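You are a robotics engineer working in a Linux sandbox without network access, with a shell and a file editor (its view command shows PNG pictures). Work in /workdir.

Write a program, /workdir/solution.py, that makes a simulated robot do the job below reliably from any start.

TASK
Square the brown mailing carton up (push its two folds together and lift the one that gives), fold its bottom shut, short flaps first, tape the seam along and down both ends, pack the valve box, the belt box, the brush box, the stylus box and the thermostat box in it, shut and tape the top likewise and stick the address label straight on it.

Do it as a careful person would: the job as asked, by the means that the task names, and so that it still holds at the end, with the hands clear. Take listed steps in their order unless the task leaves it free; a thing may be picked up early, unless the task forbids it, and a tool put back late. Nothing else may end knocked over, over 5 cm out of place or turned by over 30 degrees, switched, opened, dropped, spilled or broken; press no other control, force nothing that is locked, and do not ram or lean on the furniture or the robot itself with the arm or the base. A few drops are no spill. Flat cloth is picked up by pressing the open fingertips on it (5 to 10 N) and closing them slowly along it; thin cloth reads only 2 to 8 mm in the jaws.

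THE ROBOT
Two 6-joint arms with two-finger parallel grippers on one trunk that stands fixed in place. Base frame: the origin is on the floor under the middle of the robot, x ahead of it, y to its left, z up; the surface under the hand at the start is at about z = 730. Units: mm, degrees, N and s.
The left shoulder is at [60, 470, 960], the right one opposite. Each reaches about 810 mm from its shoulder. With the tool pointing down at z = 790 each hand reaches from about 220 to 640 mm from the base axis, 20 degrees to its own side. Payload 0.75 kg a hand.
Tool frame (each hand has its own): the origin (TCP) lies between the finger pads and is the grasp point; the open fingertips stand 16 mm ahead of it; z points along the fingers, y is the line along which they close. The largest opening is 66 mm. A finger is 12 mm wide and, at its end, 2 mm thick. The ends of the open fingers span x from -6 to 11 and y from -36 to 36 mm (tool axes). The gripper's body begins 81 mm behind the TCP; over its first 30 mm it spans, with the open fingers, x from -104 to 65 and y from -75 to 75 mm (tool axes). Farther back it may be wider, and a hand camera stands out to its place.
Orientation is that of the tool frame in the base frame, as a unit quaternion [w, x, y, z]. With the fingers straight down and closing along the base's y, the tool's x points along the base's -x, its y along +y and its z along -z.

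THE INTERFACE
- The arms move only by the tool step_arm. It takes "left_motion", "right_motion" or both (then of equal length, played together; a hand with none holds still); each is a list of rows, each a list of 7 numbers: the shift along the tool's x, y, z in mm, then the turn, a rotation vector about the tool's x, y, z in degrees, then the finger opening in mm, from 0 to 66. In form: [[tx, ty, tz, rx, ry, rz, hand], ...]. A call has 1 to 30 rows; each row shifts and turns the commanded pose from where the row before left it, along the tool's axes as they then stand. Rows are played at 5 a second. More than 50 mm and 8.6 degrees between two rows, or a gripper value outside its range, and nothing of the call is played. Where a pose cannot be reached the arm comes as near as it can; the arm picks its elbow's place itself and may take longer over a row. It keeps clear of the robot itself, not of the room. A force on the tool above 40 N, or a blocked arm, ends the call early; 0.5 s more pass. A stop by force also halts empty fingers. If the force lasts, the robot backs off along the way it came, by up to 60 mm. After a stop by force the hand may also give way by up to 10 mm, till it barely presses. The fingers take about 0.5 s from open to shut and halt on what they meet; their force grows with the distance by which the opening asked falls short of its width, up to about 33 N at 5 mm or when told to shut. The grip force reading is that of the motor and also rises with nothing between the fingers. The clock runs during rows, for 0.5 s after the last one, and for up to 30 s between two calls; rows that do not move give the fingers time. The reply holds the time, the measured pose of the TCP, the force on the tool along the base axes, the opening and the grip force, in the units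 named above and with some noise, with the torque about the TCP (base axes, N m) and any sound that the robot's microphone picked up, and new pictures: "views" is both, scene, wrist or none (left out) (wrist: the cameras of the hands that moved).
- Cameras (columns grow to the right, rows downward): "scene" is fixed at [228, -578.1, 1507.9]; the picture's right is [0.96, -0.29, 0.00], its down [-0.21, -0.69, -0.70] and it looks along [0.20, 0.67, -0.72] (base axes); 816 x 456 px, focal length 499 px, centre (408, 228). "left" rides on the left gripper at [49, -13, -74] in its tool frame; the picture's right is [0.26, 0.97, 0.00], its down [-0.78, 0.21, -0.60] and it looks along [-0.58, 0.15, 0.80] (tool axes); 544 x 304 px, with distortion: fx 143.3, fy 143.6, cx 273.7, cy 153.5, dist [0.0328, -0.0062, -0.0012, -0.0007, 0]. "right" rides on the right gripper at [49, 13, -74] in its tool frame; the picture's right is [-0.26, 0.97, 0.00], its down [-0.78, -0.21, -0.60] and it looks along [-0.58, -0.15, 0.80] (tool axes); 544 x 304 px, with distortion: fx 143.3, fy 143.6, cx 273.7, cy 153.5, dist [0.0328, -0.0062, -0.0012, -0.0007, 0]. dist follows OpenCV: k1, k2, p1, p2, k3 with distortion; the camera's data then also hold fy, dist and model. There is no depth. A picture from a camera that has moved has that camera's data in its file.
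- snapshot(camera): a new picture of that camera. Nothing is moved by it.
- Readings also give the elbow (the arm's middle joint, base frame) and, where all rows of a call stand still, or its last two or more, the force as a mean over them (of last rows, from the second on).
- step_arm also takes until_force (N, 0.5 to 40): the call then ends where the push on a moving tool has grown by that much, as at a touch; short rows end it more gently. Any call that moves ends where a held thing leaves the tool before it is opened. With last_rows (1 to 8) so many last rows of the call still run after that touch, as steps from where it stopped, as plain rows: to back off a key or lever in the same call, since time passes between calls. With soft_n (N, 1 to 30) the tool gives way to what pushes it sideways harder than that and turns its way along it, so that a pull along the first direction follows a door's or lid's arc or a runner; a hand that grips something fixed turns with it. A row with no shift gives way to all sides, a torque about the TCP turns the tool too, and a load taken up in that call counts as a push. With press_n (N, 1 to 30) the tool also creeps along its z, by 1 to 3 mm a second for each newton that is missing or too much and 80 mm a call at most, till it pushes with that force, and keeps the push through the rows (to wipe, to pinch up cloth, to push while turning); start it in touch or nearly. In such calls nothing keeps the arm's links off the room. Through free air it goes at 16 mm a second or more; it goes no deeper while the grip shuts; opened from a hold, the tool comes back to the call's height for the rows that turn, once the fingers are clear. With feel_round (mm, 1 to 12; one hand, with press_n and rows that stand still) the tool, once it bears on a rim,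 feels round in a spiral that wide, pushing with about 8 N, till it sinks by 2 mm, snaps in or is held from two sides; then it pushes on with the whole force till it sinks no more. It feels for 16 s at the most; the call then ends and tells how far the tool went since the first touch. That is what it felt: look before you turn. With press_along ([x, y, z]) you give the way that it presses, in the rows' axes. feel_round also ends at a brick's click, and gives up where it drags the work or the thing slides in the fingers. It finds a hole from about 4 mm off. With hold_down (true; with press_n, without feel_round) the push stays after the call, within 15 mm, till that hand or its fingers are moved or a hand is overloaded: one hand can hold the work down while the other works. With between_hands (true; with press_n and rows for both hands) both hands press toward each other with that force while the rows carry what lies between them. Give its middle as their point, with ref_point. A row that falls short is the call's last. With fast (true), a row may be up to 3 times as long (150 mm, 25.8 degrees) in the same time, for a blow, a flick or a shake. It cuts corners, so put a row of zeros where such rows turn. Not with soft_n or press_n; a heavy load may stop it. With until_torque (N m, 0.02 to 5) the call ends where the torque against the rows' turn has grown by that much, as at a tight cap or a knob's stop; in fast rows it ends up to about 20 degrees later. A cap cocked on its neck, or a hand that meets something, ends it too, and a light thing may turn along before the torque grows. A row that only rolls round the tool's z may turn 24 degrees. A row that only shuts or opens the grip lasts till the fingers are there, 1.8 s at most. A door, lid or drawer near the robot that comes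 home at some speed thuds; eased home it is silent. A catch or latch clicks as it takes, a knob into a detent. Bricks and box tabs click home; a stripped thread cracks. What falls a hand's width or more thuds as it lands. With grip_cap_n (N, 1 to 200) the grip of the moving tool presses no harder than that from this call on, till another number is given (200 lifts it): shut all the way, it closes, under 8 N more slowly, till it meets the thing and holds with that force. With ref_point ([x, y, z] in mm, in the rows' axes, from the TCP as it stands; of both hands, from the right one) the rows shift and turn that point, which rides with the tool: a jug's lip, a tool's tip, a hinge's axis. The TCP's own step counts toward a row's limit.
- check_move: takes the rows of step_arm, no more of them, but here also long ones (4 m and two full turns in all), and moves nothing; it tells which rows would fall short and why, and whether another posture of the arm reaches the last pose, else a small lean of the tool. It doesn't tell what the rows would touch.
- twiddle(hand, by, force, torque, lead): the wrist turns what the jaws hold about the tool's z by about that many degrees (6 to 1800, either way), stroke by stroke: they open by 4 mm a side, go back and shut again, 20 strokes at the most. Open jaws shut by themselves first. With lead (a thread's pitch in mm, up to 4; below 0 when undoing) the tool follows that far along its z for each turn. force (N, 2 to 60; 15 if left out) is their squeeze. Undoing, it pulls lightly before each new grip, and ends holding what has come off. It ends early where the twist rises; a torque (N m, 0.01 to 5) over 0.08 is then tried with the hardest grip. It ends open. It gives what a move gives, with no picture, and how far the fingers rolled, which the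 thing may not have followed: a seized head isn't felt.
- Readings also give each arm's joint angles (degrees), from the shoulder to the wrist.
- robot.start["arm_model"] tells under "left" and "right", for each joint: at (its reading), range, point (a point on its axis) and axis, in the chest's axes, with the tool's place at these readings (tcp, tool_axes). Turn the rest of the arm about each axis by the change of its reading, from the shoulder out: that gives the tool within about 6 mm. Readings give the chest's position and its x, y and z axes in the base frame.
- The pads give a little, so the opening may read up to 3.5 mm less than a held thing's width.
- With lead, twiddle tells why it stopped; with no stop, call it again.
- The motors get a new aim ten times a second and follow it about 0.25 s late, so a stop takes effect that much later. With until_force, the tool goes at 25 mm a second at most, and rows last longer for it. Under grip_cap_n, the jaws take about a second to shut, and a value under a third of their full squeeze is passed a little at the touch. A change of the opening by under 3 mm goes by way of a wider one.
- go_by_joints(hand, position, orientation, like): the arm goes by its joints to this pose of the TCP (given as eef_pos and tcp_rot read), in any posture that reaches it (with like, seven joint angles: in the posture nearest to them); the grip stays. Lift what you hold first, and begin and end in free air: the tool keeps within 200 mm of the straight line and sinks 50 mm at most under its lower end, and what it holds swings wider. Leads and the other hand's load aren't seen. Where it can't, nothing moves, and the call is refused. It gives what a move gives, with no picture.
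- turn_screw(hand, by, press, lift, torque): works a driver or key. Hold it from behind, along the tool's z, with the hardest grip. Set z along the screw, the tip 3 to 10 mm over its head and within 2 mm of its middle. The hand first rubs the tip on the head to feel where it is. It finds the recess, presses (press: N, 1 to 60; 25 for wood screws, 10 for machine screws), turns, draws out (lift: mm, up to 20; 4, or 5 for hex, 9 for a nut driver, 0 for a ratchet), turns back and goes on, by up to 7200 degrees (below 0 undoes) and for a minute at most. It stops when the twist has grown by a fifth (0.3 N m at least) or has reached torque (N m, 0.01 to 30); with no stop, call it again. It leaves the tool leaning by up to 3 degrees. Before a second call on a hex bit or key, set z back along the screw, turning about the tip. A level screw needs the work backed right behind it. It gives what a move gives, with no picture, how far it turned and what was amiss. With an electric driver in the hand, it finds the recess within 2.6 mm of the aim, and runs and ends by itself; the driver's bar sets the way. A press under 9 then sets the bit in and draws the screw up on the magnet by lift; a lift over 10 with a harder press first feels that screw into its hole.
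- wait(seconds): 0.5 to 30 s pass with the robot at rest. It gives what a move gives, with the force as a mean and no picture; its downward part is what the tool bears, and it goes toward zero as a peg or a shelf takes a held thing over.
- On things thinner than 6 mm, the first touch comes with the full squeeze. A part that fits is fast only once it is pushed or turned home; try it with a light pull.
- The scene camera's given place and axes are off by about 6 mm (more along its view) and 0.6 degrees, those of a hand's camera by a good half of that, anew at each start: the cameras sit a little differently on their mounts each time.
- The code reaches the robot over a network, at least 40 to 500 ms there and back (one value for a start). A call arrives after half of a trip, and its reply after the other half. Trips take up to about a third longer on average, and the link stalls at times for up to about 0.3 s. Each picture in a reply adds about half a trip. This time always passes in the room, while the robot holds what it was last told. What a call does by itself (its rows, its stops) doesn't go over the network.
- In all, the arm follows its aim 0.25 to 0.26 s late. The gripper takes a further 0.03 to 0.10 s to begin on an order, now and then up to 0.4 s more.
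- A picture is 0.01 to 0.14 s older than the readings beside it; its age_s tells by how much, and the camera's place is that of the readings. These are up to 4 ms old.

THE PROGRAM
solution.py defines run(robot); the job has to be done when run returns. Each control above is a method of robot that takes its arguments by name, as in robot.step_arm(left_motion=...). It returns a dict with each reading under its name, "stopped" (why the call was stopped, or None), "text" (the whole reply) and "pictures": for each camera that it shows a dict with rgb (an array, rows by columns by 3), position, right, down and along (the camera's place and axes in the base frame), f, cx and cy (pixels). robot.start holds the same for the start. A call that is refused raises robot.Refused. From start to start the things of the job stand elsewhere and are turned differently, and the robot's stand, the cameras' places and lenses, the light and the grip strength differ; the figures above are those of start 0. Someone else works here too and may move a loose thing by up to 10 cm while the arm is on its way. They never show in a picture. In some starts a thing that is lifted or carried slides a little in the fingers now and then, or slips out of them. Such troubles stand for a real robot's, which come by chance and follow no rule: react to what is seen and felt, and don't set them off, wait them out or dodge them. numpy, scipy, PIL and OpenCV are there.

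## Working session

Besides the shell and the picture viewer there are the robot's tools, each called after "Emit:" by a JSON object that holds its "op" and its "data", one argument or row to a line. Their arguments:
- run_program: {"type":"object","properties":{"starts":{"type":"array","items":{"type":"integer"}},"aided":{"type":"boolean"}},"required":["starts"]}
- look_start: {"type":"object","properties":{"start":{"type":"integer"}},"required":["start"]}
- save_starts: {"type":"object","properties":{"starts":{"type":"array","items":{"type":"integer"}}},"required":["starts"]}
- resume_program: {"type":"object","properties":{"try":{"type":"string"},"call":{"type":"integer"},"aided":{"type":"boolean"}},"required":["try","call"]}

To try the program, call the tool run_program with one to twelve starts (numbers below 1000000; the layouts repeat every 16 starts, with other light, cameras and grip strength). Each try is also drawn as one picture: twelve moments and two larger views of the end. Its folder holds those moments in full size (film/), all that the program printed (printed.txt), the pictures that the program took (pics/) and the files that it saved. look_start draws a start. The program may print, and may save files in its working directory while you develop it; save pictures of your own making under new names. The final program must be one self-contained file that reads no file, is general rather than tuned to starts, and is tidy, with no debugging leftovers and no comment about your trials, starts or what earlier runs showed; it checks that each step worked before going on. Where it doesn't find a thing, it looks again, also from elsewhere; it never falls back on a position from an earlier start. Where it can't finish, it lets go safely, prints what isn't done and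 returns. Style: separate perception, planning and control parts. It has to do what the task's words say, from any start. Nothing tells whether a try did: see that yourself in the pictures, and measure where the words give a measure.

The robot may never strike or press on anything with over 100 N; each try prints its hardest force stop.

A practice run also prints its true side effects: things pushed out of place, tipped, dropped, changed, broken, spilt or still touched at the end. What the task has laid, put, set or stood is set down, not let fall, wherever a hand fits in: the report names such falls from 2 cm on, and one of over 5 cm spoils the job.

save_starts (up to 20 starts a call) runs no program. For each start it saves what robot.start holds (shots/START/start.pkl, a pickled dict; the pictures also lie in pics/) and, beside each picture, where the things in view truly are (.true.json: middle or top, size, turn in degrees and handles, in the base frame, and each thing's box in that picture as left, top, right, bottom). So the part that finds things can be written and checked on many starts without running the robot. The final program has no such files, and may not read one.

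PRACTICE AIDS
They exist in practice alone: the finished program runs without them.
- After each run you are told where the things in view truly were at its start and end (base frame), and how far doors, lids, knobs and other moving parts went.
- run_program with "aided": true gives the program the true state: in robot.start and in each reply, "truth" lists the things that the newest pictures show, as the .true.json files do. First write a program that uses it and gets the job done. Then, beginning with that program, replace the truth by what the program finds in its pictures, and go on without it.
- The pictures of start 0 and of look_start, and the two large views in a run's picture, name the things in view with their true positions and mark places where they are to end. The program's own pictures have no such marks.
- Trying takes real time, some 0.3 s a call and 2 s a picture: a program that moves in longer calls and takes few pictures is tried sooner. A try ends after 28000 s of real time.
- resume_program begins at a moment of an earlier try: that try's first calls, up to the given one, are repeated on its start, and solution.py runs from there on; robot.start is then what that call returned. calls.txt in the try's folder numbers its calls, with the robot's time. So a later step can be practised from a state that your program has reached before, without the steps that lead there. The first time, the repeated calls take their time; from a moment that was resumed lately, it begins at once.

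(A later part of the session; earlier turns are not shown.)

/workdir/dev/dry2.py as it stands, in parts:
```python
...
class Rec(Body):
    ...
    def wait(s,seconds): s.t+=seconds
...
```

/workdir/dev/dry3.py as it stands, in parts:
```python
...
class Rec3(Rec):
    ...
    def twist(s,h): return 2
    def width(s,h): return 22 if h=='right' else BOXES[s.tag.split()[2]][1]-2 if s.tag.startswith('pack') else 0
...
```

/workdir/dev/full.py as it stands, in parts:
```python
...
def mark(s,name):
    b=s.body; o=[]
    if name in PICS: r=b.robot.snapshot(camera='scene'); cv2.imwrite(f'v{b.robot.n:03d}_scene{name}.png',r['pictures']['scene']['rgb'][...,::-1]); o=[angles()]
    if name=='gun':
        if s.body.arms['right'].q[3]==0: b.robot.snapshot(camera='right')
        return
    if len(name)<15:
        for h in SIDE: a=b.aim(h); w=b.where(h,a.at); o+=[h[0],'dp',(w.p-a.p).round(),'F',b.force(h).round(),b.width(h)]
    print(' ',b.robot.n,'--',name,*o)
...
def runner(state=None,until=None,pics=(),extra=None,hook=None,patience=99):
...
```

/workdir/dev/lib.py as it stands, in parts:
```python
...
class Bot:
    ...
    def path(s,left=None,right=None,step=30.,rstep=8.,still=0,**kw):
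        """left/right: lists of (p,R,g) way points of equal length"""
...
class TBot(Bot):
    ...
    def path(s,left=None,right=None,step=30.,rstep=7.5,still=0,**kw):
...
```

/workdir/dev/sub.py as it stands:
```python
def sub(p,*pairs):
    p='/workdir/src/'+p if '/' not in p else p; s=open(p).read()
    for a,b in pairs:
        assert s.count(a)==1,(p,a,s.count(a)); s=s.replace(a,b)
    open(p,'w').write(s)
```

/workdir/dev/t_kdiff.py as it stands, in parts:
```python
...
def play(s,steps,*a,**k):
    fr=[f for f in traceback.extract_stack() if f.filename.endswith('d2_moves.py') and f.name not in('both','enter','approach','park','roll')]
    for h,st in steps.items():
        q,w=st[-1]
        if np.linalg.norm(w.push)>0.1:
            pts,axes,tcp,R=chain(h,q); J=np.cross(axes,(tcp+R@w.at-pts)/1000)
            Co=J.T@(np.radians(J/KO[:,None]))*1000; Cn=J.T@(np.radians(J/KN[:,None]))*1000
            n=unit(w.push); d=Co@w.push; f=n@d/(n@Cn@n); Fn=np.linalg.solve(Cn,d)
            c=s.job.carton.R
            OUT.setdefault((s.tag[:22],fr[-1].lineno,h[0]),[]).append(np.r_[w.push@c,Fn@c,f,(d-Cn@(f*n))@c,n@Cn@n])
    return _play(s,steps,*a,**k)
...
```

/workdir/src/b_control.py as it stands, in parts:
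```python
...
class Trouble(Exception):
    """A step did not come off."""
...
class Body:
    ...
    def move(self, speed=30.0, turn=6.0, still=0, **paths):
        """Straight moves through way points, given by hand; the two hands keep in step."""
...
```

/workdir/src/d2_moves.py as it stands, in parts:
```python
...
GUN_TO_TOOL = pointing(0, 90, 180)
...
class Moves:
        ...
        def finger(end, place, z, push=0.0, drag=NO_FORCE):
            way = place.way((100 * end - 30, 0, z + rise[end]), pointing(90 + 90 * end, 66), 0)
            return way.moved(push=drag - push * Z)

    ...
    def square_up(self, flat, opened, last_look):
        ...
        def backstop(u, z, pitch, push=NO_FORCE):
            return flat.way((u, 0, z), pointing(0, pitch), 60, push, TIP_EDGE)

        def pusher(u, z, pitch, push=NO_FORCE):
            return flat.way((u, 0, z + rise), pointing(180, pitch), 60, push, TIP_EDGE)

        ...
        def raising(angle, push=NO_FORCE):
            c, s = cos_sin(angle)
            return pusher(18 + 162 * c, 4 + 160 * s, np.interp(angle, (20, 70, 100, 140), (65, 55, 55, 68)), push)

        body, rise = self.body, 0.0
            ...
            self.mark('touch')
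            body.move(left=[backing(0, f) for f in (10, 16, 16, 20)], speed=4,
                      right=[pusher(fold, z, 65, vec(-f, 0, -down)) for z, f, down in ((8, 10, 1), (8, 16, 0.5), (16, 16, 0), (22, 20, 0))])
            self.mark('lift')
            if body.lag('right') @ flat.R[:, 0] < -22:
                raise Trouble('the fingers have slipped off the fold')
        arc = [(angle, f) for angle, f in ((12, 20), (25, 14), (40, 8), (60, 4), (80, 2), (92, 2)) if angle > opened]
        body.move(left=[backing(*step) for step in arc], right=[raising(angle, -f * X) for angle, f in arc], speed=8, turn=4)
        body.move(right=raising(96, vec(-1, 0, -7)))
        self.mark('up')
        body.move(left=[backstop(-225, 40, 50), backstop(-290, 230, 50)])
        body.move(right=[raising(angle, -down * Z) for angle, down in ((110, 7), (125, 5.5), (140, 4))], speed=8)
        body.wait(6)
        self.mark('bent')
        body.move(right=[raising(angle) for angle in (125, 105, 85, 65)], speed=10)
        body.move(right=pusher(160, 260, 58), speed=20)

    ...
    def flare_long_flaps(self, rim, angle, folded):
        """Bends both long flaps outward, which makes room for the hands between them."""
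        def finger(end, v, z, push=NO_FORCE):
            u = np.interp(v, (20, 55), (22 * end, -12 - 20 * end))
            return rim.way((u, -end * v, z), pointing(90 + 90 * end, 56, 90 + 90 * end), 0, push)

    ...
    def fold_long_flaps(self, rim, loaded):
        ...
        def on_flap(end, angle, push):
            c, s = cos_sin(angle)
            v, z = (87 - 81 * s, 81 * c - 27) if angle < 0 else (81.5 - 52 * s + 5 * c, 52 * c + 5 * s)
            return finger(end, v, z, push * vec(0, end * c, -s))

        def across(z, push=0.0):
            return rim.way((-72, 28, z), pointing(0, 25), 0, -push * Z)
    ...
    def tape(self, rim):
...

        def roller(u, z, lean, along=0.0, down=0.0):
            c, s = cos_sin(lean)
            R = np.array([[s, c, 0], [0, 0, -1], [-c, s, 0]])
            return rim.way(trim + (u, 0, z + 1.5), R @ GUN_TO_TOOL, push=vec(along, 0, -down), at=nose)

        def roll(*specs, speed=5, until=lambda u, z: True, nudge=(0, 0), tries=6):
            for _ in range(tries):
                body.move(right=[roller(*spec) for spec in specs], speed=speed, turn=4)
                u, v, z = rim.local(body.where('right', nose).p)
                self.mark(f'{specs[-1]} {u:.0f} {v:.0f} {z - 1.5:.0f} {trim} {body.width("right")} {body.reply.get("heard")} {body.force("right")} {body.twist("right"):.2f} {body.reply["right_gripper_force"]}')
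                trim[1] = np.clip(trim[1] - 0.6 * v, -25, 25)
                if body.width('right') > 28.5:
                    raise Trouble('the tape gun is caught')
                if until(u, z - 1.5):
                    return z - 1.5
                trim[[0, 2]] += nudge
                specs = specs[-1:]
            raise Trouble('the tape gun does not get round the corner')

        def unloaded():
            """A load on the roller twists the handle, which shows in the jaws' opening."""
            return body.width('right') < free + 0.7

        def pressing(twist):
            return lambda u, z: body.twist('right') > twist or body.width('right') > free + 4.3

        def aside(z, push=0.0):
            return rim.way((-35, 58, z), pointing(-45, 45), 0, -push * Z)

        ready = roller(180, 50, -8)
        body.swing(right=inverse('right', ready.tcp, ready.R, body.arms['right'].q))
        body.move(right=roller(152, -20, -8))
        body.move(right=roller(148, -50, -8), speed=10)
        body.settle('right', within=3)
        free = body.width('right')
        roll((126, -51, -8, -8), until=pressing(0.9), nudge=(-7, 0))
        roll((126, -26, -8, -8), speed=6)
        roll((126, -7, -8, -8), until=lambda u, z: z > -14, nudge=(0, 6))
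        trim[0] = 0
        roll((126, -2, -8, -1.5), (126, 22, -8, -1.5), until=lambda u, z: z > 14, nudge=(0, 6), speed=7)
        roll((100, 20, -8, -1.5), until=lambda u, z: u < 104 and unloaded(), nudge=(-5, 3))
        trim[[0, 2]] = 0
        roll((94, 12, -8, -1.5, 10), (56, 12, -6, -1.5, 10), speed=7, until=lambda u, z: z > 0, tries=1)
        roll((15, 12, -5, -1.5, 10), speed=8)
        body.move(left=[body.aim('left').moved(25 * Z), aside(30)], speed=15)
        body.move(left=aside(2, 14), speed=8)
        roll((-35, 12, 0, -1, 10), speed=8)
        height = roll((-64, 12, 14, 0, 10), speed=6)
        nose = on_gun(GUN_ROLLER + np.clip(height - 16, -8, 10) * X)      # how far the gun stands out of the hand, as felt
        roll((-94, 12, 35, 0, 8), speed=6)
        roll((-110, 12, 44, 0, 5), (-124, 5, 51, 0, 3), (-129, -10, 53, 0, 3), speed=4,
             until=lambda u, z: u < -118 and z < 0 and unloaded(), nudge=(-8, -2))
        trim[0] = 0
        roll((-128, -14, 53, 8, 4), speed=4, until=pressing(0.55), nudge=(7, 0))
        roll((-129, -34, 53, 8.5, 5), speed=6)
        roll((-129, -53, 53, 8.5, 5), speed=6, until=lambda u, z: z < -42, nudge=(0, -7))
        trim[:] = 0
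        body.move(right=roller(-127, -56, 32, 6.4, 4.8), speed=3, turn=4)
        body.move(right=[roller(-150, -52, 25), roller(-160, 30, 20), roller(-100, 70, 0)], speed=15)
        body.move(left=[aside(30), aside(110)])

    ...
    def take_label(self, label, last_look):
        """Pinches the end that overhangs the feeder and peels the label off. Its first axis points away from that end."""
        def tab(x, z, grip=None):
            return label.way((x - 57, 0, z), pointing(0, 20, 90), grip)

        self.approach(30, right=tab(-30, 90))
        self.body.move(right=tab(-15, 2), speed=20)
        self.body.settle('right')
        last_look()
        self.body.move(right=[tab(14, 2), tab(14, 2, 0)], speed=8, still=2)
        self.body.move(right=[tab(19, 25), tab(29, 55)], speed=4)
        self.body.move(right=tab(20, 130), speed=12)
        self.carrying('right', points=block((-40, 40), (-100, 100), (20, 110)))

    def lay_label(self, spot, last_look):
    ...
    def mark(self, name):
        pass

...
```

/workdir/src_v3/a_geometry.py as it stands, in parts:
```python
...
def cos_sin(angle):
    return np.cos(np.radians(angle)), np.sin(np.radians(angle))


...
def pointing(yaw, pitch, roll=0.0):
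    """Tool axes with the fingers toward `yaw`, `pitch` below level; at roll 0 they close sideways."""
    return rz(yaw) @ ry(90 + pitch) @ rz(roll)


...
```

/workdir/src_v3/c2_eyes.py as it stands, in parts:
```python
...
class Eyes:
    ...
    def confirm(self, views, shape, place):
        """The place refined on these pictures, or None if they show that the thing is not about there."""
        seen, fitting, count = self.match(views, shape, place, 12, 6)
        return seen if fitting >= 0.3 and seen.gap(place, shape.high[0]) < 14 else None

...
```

```bash
cd /workdir; cp -r src src_v4; cd dev; cat > /tmp/e1.py <<'E'
from sub import sub
sub('d2_moves.py',
("""            return pusher(18 + 162 * c, 4 + 160 * s, np.interp(angle, (20, 70, 100, 140), (65, 55, 55, 68)), push)
""","""            return pusher(18 + 162 * c, 4 + 160 * s, np.interp(angle, (20, 70), (65, 55)), push)

        def bending(angle, pitch, down=0.0):
            \"\"\"The flat ends of the fingers bear on the upper fold, and hold it by friction.\"\"\"
            c, s = cos_sin(angle)
            return pusher(18 + 162 * c, 4 + 163.5 * s, pitch, -down * Z)
"""),
("""        body.move(right=raising(96, vec(-1, 0, -7)))
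        self.mark('up')
        body.move(left=[backstop(-225, 40, 50), backstop(-290, 230, 50)])
        body.move(right=[raising(angle, -down * Z) for angle, down in ((110, 7), (125, 5.5), (140, 4))], speed=8)
        body.wait(6)
        self.mark('bent')
        body.move(right=[raising(angle) for angle in (125, 105, 85, 65)], speed=10)
""","""        body.move(right=[bending(95, 55), bending(96, 58, 3.5), bending(97, 75, 6)], turn=4)
        self.mark('up')
        body.move(left=[backstop(-225, 40, 50), backstop(-290, 230, 50)])
        body.move(right=[bending(101, 75, 7), bending(113, 75, 7)], speed=8)
        self.mark('over')
        if body.lag('right')[2] < -7:
            raise Trouble('the fingers have slipped off the upper fold')
        body.move(right=[bending(126, 72, 5.5), bending(140, 68, 4)], speed=8)
        body.wait(6)
        self.mark('bent')
        body.move(right=[bending(125, 64), raising(105), raising(85), raising(65)], speed=10)
"""),
("""        def finger(end, v, z, push=NO_FORCE):
            R = pointing(max(170, 95 - rim.yaw), 50, 180) if end > 0 else pointing(0, 55)
""","""        def finger(end, v, z, push=NO_FORCE, lean=0.0):
            R = rx(lean) @ pointing(max(170, 95 - rim.yaw), 50, 180) if end > 0 else pointing(0, 55)
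"""),
("""            return finger(end, v, z, push * vec(0, end * c, -s))

        def across""","""            return finger(end, v, z, push * vec(0, end * c, -s), np.interp(angle, (0, 60), (0, 15)))

        def across"""),
("""            return rim.way(trim + (u, 0, z + 1.5), R @ GUN_TO_TOOL, push=vec(along, 0, -down), at=nose)
""","""            return rim.way(trim + (u, offside(u), z + 1.5), R @ GUN_TO_TOOL, push=vec(along, 0, -down), at=nose)
"""),
("""        def roller(u, z, lean, along=0.0, down=0.0):
""","""        def offside(u):
            \"\"\"Makes up for the gun's giving sideways in the fingers.\"\"\"
            return np.interp(u, (-94, 56, 94, 126), (4, 1, -7, -5))

        def roller(u, z, lean, along=0.0, down=0.0):
"""),
("""                trim[1] = np.clip(trim[1] - 0.6 * v, -25, 25)
""","""                trim[1] = np.clip(trim[1] + 0.6 * (offside(specs[-1][0]) - v), -25, 25)
"""),
("""        def pressing(twist):
            return lambda u, z: body.twist('right') > twist or body.width('right') > free + 4.3
""","""        def pressing(twist):
            return lambda u, z: body.twist('right') > twist or body.width('right') > free + 3.3 * twist
"""),
("until=pressing(0.9)","until=pressing(0.75)"),
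("""        roll((100, 20, -8, -1.5), until=lambda u, z: u < 104 and unloaded(), nudge=(-5, 3))
        trim[[0, 2]] = 0
        roll((94, 12, -8, -1.5, 10), (56, 12, -6, -1.5, 10), speed=7, until=lambda u, z: z > 0, tries=1)
        roll((15, 12, -5, -1.5, 10), speed=8)
""","""        roll((100, 20, -2, -1.5), until=lambda u, z: u < 104 and unloaded(), nudge=(-5, 3))
        trim[[0, 2]] = 0
        roll((96, 12, 3, -1.5, 9), (60, 12, 4, -1.5, 9), speed=7, until=lambda u, z: z > 0, tries=1)
        roll((26, 12, 2, -1.5, 9), speed=8)
"""),
("""        roll((-35, 12, 0, -1, 10), speed=8)
""","""        roll((-30, 12, 6, -1, 10), speed=8)
"""),
("""        roll((-128, -14, 53, 8, 4), speed=4, until=pressing(0.55), nudge=(7, 0))
        roll((-129, -34, 53, 8.5, 5), speed=6)
""","""        roll((-128, -7, 53, 7.5, 3), speed=4, until=pressing(0.5), nudge=(7, 0))
        roll((-129, -30, 53, 8.5, 5), speed=6)
"""))
sub('c2_eyes.py',("seen.gap(place, shape.high[0]) < 14","seen.gap(place, min(shape.high[0], 120)) < 14"))
E
PYTHONPATH=/workdir/dev python3 /tmp/e1.py; cat dry3.py; cat ../src/c1_vision.py
```

```text
from dry2 import *
import exp
RNG=np.random.default_rng(int(os.environ.get('SEED',0))); NOISE=float(os.environ.get('NOISE',0))
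exp.print=print0=lambda *a,**k:None
class FakeEyes:
    def shoot(s,*c): return []
    last=None
    def carton(s,v,form,guess,*a):
        k=tuple(v for n,v in form.items() if n!='skew'); big=k!=s.last and form.get('near',0) not in(0,90); s.last=k
        d=RNG.uniform(-1,1,3)*NOISE*((10,10,12) if big else (4,4,3)); return guess.shifted(d[0],d[1],0,turn=d[2]),form,1
    likeliest=Eyes.likeliest
    def find(s,v,shape,guess,*a): return guess
    def confirm(s,v,shape,place): return place
    def __getattr__(s,k): return lambda *a,**kw: True
class Rec3(Rec):
    carton=property(lambda s:s.job.room.carton and (s.job.room.carton[0],s.job.room.carton[1:]))
    def twist(s,h): return 2
    def width(s,h): return 22 if h=='right' else BOXES[s.tag.split()[2]][1]-2 if s.tag.startswith('pack') else 0
def dry(s,upto=99):
    W=world(s); j=Job.__new__(Job); b=Rec3(); b.job=j
    j.body,j.eyes,j.room=b,FakeEyes(),Room(dict(W)); j.moves=Moves(b,j.room); j.carton=W[FLAT]; j.form={}; j.doubts=[]; j.packed=set(); j.failures=0; j.see_carton()
    for name,step in j.steps()[1:upto]:
        b.tag=name
        try: step()
        except Trouble as e: print(s,name,'TROUBLE',e,[f'{f.name}:{f.lineno}' for f in traceback.extract_tb(e.__traceback__)[1:-1]])
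    return b,W
def report(b,W,margin=12):
    out={}; things=dict(W)
    for tag,where,swing,rec,carton in b.log:
        if tag.startswith('pack'): things.pop(BOX_SHAPES[tag.split()[2]],None)
        B=Room(things).blocks(); names=['slab','back','leaflet','wall','feeder','label','gun','handle','board']+['box']*5; w={}
        for h,(P,Q,moving) in rec.items():
            if not moving: continue
            P=P.reshape(-1,3)
            for n,(p,lo,hi) in list(zip(names,B))+([('carton',(carton[0],*carton[1]))] if swing and carton else []):
                if (n in('gun','handle') and (where.startswith(('take_gun','put_gun')))) or (n in ('label','feeder') and where.startswith('take_label')) or (n=='board' and where.startswith('pick')): continue
                d=distance(P,p,lo,hi).min()
                if d<margin+6*swing: w[h[0]+':'+n]=d
            if Q[:,2].min()<38: w[h[0]+':q3']=Q[:,2].min()
            if np.abs(Q[:,4]).min()<8 and not swing: w[h[0]+':q5']=np.abs(Q[:,4]).min()
            if np.abs(Q[:,[3,5]]).max()>174: w[h[0]+':lim']=180-np.abs(Q[:,[3,5]]).max()
            if np.abs(np.diff(Q,axis=0)).max()>18: w[h[0]+':step']=-np.abs(np.diff(Q,axis=0)).max()
        gap=min(np.linalg.norm(l[:,None]-r[None],axis=2).min() for l,r in zip(rec['left'][0],rec['right'][0]))
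        if gap<20+10*swing: w['hands']=gap
        for k,d in w.items(): key=(tag.replace(' the','').replace(' ','_')[:14],where.split(':')[0]+'~'*swing,k); out[key]=min(out.get(key,999),d)
    return out
if __name__=='__main__':
    allw={}
    for s in map(int,sys.argv[1:]) if sys.argv[1:] else range(16):
        b,W=dry(s)
        for k,d in report(b,W).items(): allw.setdefault(k,[]).append(f'{s}={d:.0f}')
    print('time',b.t)
    for k,v in allw.items(): print(*k,*v)
# ======================================================================================
# Perception, part 1: solid models of the things are fitted to their outlines in the pictures
# ======================================================================================

TABLE_Z = 730.0
TABLE_CHROMA = vec(-0.275, -0.09)
# Colours in the plane of (log red / green, log blue / green): hue, its leeway, least and greatest saturation.
PAINTS = {'table': (-162, 32, 0.13, 0.45), 'card': (-62, 30, 0.14, 0.52), 'red': (-5, 24, 0.4, 9), 'blue': (135, 30, 0.3, 9),
          'green': (-150, 28, 0.4, 9), 'yellow': (-85, 11, 0.4, 9), 'orange': (-58, 15, 0.55, 9)}
FINGER = np.array([(x, y, z) for z, xs, ys in ((17, (-6, 11), (0, 3)), (-30, (-12, 18), (0, 18)), (-45, (-12, 26), (0, 25)),
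                                               (-78, (-20, 26), (0, 22))) for x in xs for y in ys], float)
RIG_SPREAD = {'left': [4] * 6 + [0.35] * 3 + [3] * 3, 'right': [4] * 6 + [0.35] * 3 + [3] * 3, 'scene': [0.6] * 3 + [7] * 3}


def sample(image, pixels):
    """The image's values at an array of pixel places; zero outside it."""
    flat = pixels.reshape(-1, 2).astype(np.float32)
    padded = np.resize(flat, (-(-len(flat) // 1024), 1024, 2))
    values = cv2.remap(image, padded, None, cv2.INTER_LINEAR)
    return values.reshape(-1, *image.shape[2:])[:len(flat)].reshape(*pixels.shape[:-1], *image.shape[2:])


class View:
    """One picture and its camera. A `rig` corrects the joint readings and the camera's mount."""

    def __init__(self, camera, picture, reply):
        self.camera, self.cast, self.table = camera, np.zeros(2), None
        self.rgb = cv2.GaussianBlur(picture['rgb'].astype(np.float32), (0, 0), 0.7)
        self.focal, self.centre = vec(picture['f'], picture.get('fy', picture['f'])), vec(picture['cx'], picture['cy'])
        self.lens = picture.get('dist', np.zeros(5))
        self.mount = vec(*picture['position']), np.array([picture['right'], picture['down'], picture['along']]).T
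        if camera in SIDE:
            self.q, self.opening = read_joints(reply, camera), reply[camera + '_grip_width']
            tcp, R = forward(camera, self.q)
            self.mount = (self.mount[0] - tcp) @ R, R.T @ self.mount[1]
        self.adjust(np.zeros(12))

    def adjust(self, rig):
        """Sets the camera's pose, and masks the hand's own fingers."""
        self.pose, self.maps, self.clear = self.pose_with(rig), {}, np.ones(self.rgb.shape[:2], np.float32)
        if self.camera in SIDE:
            tcp, tool = forward(self.camera, self.q + rig[:6])
            for side in (1, -1):
                finger = tcp + ((FINGER + self.opening / 2 * Y) * (1, side, 1)) @ tool.T
                cv2.fillConvexPoly(self.clear, cv2.convexHull(self.project(finger).astype(np.int32)), 0)
            self.clear = cv2.erode(self.clear, np.ones((9, 9), np.uint8))

    def pose_with(self, rig):
        p, R = self.mount[0] + rig[-3:], rot(rig[-6:-3]) @ self.mount[1]
        if self.camera in SIDE:
            tcp, tool = forward(self.camera, self.q + rig[:6])
            return tcp + tool @ p, tool @ R
        return p, R

    def project(self, points, pose=None):
        p, R = pose or self.pose
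        local = (points - p) @ R
        flat = local[..., :2] / np.maximum(local[..., 2:], 1e-3)
        x, y = np.moveaxis(np.clip(flat, -3, 3), -1, 0)
        k1, k2, p1, p2 = self.lens[:4]
        r2 = np.minimum(x * x + y * y, 6)
        scale = 1 + k1 * r2 + k2 * r2 * r2 + 2 * p1 * y + 2 * p2 * x
        return np.stack([x * scale + p2 * r2, y * scale + p1 * r2], -1) * self.focal + self.centre

    def over_table(self, points):
        """Whether the green table lies behind these points; the wooden floor has the carton's own colour."""
        if self.table is None:
            return np.ones(len(points), bool)
        eye = self.pose[0]
        u, v, _ = self.table.local(eye + (points - eye) * (eye[2] - TABLE_Z) / np.maximum(eye[2] - points[:, 2:], 1)).T
        return (u > 8) & (u < 440) & (v < -8) & (v > -1160)

    def rays(self, pixels):
        """The directions in which these pixels look."""
        flat = bent = (pixels - self.centre) / self.focal
        for _ in range(4):
            r2 = np.minimum((flat ** 2).sum(-1, keepdims=True), 6)
            flat = bent / (1 + self.lens[0] * r2 + self.lens[1] * r2 * r2)
        return np.insert(flat, 2, 1, axis=-1) @ self.pose[1].T

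    def chroma(self):
        level = np.log(self.rgb + 6)
        return level[..., [0, 2]] - level[..., [1]] - self.cast

    def paint(self, names):
        """A map that is 1 where the picture has one of these colours, -1 where it has another and 0 where it can't tell."""
        if names not in self.maps:
            a, b = np.moveaxis(self.chroma(), 2, 0)
            depth, margins = np.hypot(a, b), []
            for name in names.split():
                if name == 'white':
                    margins.append(np.minimum(0.14 - depth, (self.rgb[..., 1] - 95) / 400))
                else:
                    hue, leeway, least, most = PAINTS[name]
                    aside = depth * np.radians(leeway - np.abs(wrap(bearing((a, b)) - hue)))
                    margins.append(np.minimum.reduce([depth - least, most - depth, aside]))
            self.maps[names] = (np.clip(np.max(margins, 0) / 0.05, -1, 1) * self.clear).astype(np.float32)
        return self.maps[names]


def colour_cast(views):
    """By how much one camera's pictures show the green table off its own colour."""
    chroma, centre = np.concatenate([view.chroma()[::3, ::3].reshape(-1, 2) for view in views]), TABLE_CHROMA
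    for radius in (0.15, 0.1, 0.07, 0.07):
        centre = np.median(chroma[np.linalg.norm(chroma - centre, axis=1) < radius], axis=0)
    return centre - TABLE_CHROMA


def block(us, vs, zs):
    return np.array([(u, v, z) for u in us for v in vs for z in zs], float)


def wedge(vs, *ends):
    """A plate whose height changes along u; each end is (u, lower z, upper z)."""
    return np.vstack([block([u], vs, zs) for u, *zs in ends])


def drum(u, v, radius, zs):
    return np.array([vec(u, v, z) + radius * heading(angle) for angle in range(0, 360, 15) for z in zs])


class Shape:
    """A thing as convex solids of one colour."""

    def __init__(self, paint, solids, step=8.0):
        self.paint, self.step = paint, step
        self.solids = [ConvexHull(s) for s in solids]
        self.low, self.high = np.vstack(solids).min(0), np.vstack(solids).max(0)

    def hides(self, eye, points):
        """Whether the rays from the eye through these points meet the thing."""
        met = np.zeros(len(points), bool)
        for hull in self.solids:
            slope, height = (points - eye) @ hull.equations[:, :3].T, hull.equations @ np.append(eye, 1)
            reach = -height / np.where(np.abs(slope) < 1e-9, 1e-9, slope)
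            met |= np.where(slope < 0, reach, 0).max(1) < np.where(slope >= 0, reach, np.inf).min(1)
        return met

    def outline(self, eye, step):
        """Points on the outline as seen from the eye, with the outward direction and the edge's own."""
        rows = []
        for hull in self.solids:
            facing = hull.equations @ np.append(eye, 1) > 0
            for face, corner in zip(*np.nonzero(facing[:, None] & ~facing[hull.neighbors])):
                a, b = hull.points[np.delete(hull.simplices[face], corner)]
                out = unit(cross(b - a, a - eye))
                out *= np.sign(out @ (a - hull.points.mean(0)))
                count = round(np.linalg.norm(b - a) / step)
                rows += [(a + (b - a) * (i + 0.5) / count, out, unit(b - a)) for i in range(count)]
        rows = np.array(rows).reshape(-1, 3, 3)
        return rows[~self.hides(eye, rows[:, 0] + 0.3 * rows[:, 1]) & ~self.hides(eye, rows[:, 0] + 4 * rows[:, 1])]


def search(views, shape, guess, reach, turn, step):
    """The place, on a grid about the guess, at which the shape's outline has its colour inside and not outside."""
    span = np.arange(-np.ceil(reach / step), np.ceil(reach / step) + 1) * step
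    shifts = np.stack(np.meshgrid(span, span, [0.0]), -1).reshape(-1, 1, 3)
    radius = max(np.linalg.norm(hull.points[:, :2], axis=1).max() for hull in shape.solids)
    best = (-np.inf, guess)
    for yaw in guess.yaw + np.linspace(-turn, turn, 2 * int(np.ceil(np.radians(turn) * radius / step / 1.5)) + 1):
        place, score = Place(guess.origin, yaw), np.zeros(len(shifts))
        for view in views:
            rows = shape.outline(place.local(view.pose[0]), max(2.5 * step, shape.step)) @ place.R.T
            if len(rows):
                inside, outside = (sample(view.paint(shape.paint), view.project(place.origin + rows[:, 0] + way * rows[:, 1] + shifts))
                                   for way in (-step, step))
                score += (np.minimum(inside, -outside) + 0.25 * (inside - outside)).sum(1)
        best = max(best, (score.max(), Place(place.origin + shifts[score.argmax(), 0], yaw)), key=lambda b: b[0])
    return best[1]


def edges(view, shape, place, window):
    """For the outline's points in view: the point, the pixel of the edge found near it, the normal, and whether one was."""
    rows = shape.outline(place.local(view.pose[0]), shape.step)
    points, out, along = np.moveaxis(rows @ place.R.T, 1, 0)
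    pixels = view.project(place.origin + points)
    seen = sample(view.clear, pixels) > 0.99
    if not seen.any():
        return np.zeros((0, 3)), np.zeros((0, 2)), np.zeros((0, 2)), seen[seen]
    points, out, along, pixels = place.origin + points[seen], out[seen], along[seen], pixels[seen]
    normals = (view.project(points + along) - pixels) @ np.array([[0, 1], [-1, 0]])
    normals /= np.linalg.norm(normals, axis=1, keepdims=True) + 1e-9
    normals *= np.sign(((view.project(points + out) - pixels) * normals).sum(1, keepdims=True))
    steps = np.arange(-window - 3, window + 3.1, 0.5)
    line = pixels[:, None] + steps[:, None] * normals[:, None]
    colour, paint = sample(view.rgb, line), sample(view.paint(shape.paint), line)
    slope = np.linalg.norm(colour[:, 2:] - colour[:, :-2], axis=2)[:, 4:-4]
    fits = np.minimum(paint[:, :-10], -paint[:, 10:])
    peak = (slope[:, 1:-1] >= slope[:, :-2]) & (slope[:, 1:-1] > slope[:, 2:])
    merit = peak * np.sqrt(slope[:, 1:-1]) * fits[:, 1:-1] / (1 + (steps[6:-6] / window) ** 2)
    row, k = np.arange(len(pixels)), merit.argmax(1) + 1
    before, top, after = slope[row, k - 1], slope[row, k], slope[row, k + 1]
    offset = steps[5:-5][k] + np.clip(0.25 * (before - after) / (before - 2 * top + after - 1e-6), -0.5, 0.5)
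    return rows[seen, 0], pixels + offset[:, None] * normals, normals, (merit.max(1) > 0) & (fits[row, k] > 0.2)


def fit(views, things, windows, rigs=None):
    """Moves the places in `things`, a dict of shape: place, onto the pictures' edges; and the cameras' rigs too if given."""
    shapes, cameras = list(things), list(rigs or ())
    ends = np.cumsum([3 * len(shapes)] + [len(rigs[camera]) for camera in cameras])
    spread = np.concatenate([[60, 60, 20] * len(shapes)] + [RIG_SPREAD[camera] for camera in cameras])
    for window in windows:
        normal, pull = np.diag(spread ** -2.0), np.zeros(len(spread))
        pull[ends[0]:] = -np.concatenate([[]] + [rigs[camera] for camera in cameras]) / spread[ends[0]:] ** 2
        for view in views:
            nudged = [view.pose_with(rigs[view.camera] + 0.01 * e) for e in np.eye(len(rigs[view.camera]))] if rigs else []
            for k, shape in enumerate(shapes):
                place = things[shape]
                local, pixels, normals, found = edges(view, shape, place, window)
                if not found.any():
                    continue
                arms, pixels, normals = local[found] @ place.R.T, pixels[found], normals[found]

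                def miss(shift=0.0, pose=None):
                    return ((view.project(place.origin + arms + shift, pose) - pixels) * normals).sum(1)

                now, slopes = miss(), np.zeros((len(arms), len(spread)))
                for j, shift in enumerate((X, Y, np.radians(np.cross(Z, arms)))):
                    slopes[:, 3 * k + j] = (miss(0.01 * shift) - now) / 0.01
                for j, pose in enumerate(nudged):
                    slopes[:, ends[cameras.index(view.camera)] + j] = (miss(pose=pose) - now) / 0.01
                weight = 0.2 / (1 + (4 * now / max(window, 3)) ** 2)
                normal += slopes.T @ (weight[:, None] * slopes)
                pull -= slopes.T @ (weight * now)
        step = np.linalg.solve(normal, pull)
        for k, shape in enumerate(shapes):
            things[shape] = Place(things[shape].origin + (*step[3 * k:3 * k + 2], 0), things[shape].yaw + step[3 * k + 2])
        for camera, start, end in zip(cameras, ends, ends[1:]):
            rigs[camera] += step[start:end]
        for view in views if rigs else ():
            view.pose = view.pose_with(rigs[view.camera])
    return np.sqrt(np.diag(np.linalg.inv(normal)))


def agreement(views, shape, place, window=2):
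    """The share of the outline in view that lies on an edge of the right colour, and how many points do."""
    hits = total = 0
    for view in views:
        local, _, _, found = edges(view, shape, place, window)
        hits += found.sum()
        total += (found | view.over_table(place.origin + local @ place.R.T)).sum()
    return hits / max(total, 1), hits


def moulded(views, paint, make, place, form, spreads):
    """Fits a jointed thing's silhouette to the area that has its colour. `make(**form)` gives its solids, and `spreads` says
    how far each of the form's angles may be from the expected one. Gives the place and the form that fit best."""
    evidence = []
    for view in views:
        colour = view.paint(paint)[::2, ::2]
        pixels = 2 * np.indices(colour.shape)[::-1].reshape(2, -1).T
        telling = view.over_table(view.pose[0] + 100 * view.rays(pixels)).reshape(colour.shape)
        evidence.append(np.where(telling, colour, np.minimum(colour, 0)))

    def unpack(x):
        return Place(place.origin + (*x[:2], 0), place.yaw + x[2]), {**form, **{k: form[k] + d for k, d in zip(spreads, x[3:])}}

    def score(x):
        at, angles = unpack(x)
        solids = [at.origin + (solid[:, None] + solid).reshape(-1, 3) / 2 @ at.R.T for solid in make(**angles)]
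        total = -12 * np.abs(x[3:] / list(spreads.values())).sum()
        for view, colour in zip(views, evidence):
            mask = np.zeros(colour.shape, np.uint8)
            for solid in solids:
                cv2.fillConvexPoly(mask, cv2.convexHull((8 * view.project(solid)).astype(np.int32)), 1, shift=4)
            total += colour[cv2.erode(mask, np.ones((2, 2), np.uint8)) > 0].sum()
        return total

    x = np.zeros(3 + len(spreads))
    best, axes = score(x), np.diag([12, 12, 6, *(spread / 3 for spread in spreads.values())])
    for scale, leaps in (1, (1, -1, 2, -2, 3, -3)), (0.5, (1, -1)), (0.5, (1, -1, 3, -3, 5, -5)), (0.25, (1, -1)), (0.12, (1, -1)):
        for axis in [*axes, axes[2] + 6 * np.eye(len(x))[3], *axes[:4]]:
            tried = [x + scale * leap * axis for leap in leaps]
            best, x = max([(best, x)] + [(score(t), t) for t in tried], key=lambda option: option[0])
    return unpack(x)
```

```bash
cd /workdir/dev; (NOISE=1 python3 dry3.py 0 1 2 3 4 5 6 7 > /tmp/d1.txt 2>&1 &) ; NOISE=1 python3 dry3.py 8 9 10 11 12 13 14 15 > /tmp/d2.txt 2>&1; sleep 5; cat /tmp/d1.txt /tmp/d2.txt | cut -c1-170
```

```text
time 861.599999999999
spread_long_bo flare_long_flaps~ hands 0=24 1=24 2=24 3=24 4=24 5=24 6=24 7=24
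tape_bottom tape hands 0=18 1=18 2=18 3=18 4=18 5=18 6=18 7=18
spread_long_to flare_long_flaps~ hands 0=24 1=24 2=24 3=24 4=24 5=24 6=24 7=24
tape_top tape hands 0=18 1=18 2=18 3=18 4=18 5=18 6=18 7=18
square_carton_ square_up r:handle 1=7 4=7 7=7
square_carton_ square_up r:gun 2=4
fold_long_top_ fold r:slab 2=9 4=7
tape_top carry l:slab 4=12
stick_label_on carry l:slab 4=1
time 907.9999999999992
spread_long_bo flare_long_flaps~ hands 8=24 9=24 10=24 11=24 12=24 13=24 14=24 15=24
tape_bottom tape hands 8=18 9=18 10=18 11=18 12=18 13=18 14=18 15=18
spread_long_to flare_long_flaps~ hands 8=24 9=24 10=24 11=24 12=24 13=24 14=24 15=24
tape_top tape hands 8=18 9=18 10=18 11=18 12=18 13=18 14=18 15=18
square_carton_ square_up r:gun 9=11
square_carton_ square_up r:handle 10=7
square_carton_ slide_flat~ l:q3 11=26
square_carton_ slide_flat l:q3 11=26
pack_valve_box pick~ l:wall 11=13
square_carton_ square_up l:board 12=11 15=7
fold_long_top_ fold r:slab 12=8 15=9
stick_label_on carry l:slab 12=7
tape_top carry l:slab 14=11
square_carton_ square_up l:box 15=6
```

```bash
cd /workdir/dev; cat > /tmp/e2.py <<'E'
from sub import sub
sub('d2_moves.py',
("""        self.body.move(right=tab(20, 130), speed=12)
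""","""        self.body.move(right=tab(20, 130), speed=12)
        self.mark('peeled')
"""))
E
PYTHONPATH=/workdir/dev python3 /tmp/e2.py
python3 - <<'E'
p='/workdir/dev/full.py'; s=open(p).read()
s=s.replace("    if name=='gun':","    if name in ('peeled','a','c','e'): b.robot.snapshot(camera='right'); b.robot.snapshot(camera='left'); o.append(str({k:v for k,v in b.robot.truth.get('address label',{}).items() if k in('centre','yaw')}))\n    if name=='gun':")
open(p,'w').write(s)
E
cat > ../solution.py <<'E'
import sys; sys.path.insert(0,'/workdir/dev')
from full import *
run=runner(pics=('peeled','a','c','e'),patience=4)
E
python3 -c "import full"
```

```text
(no output)
```

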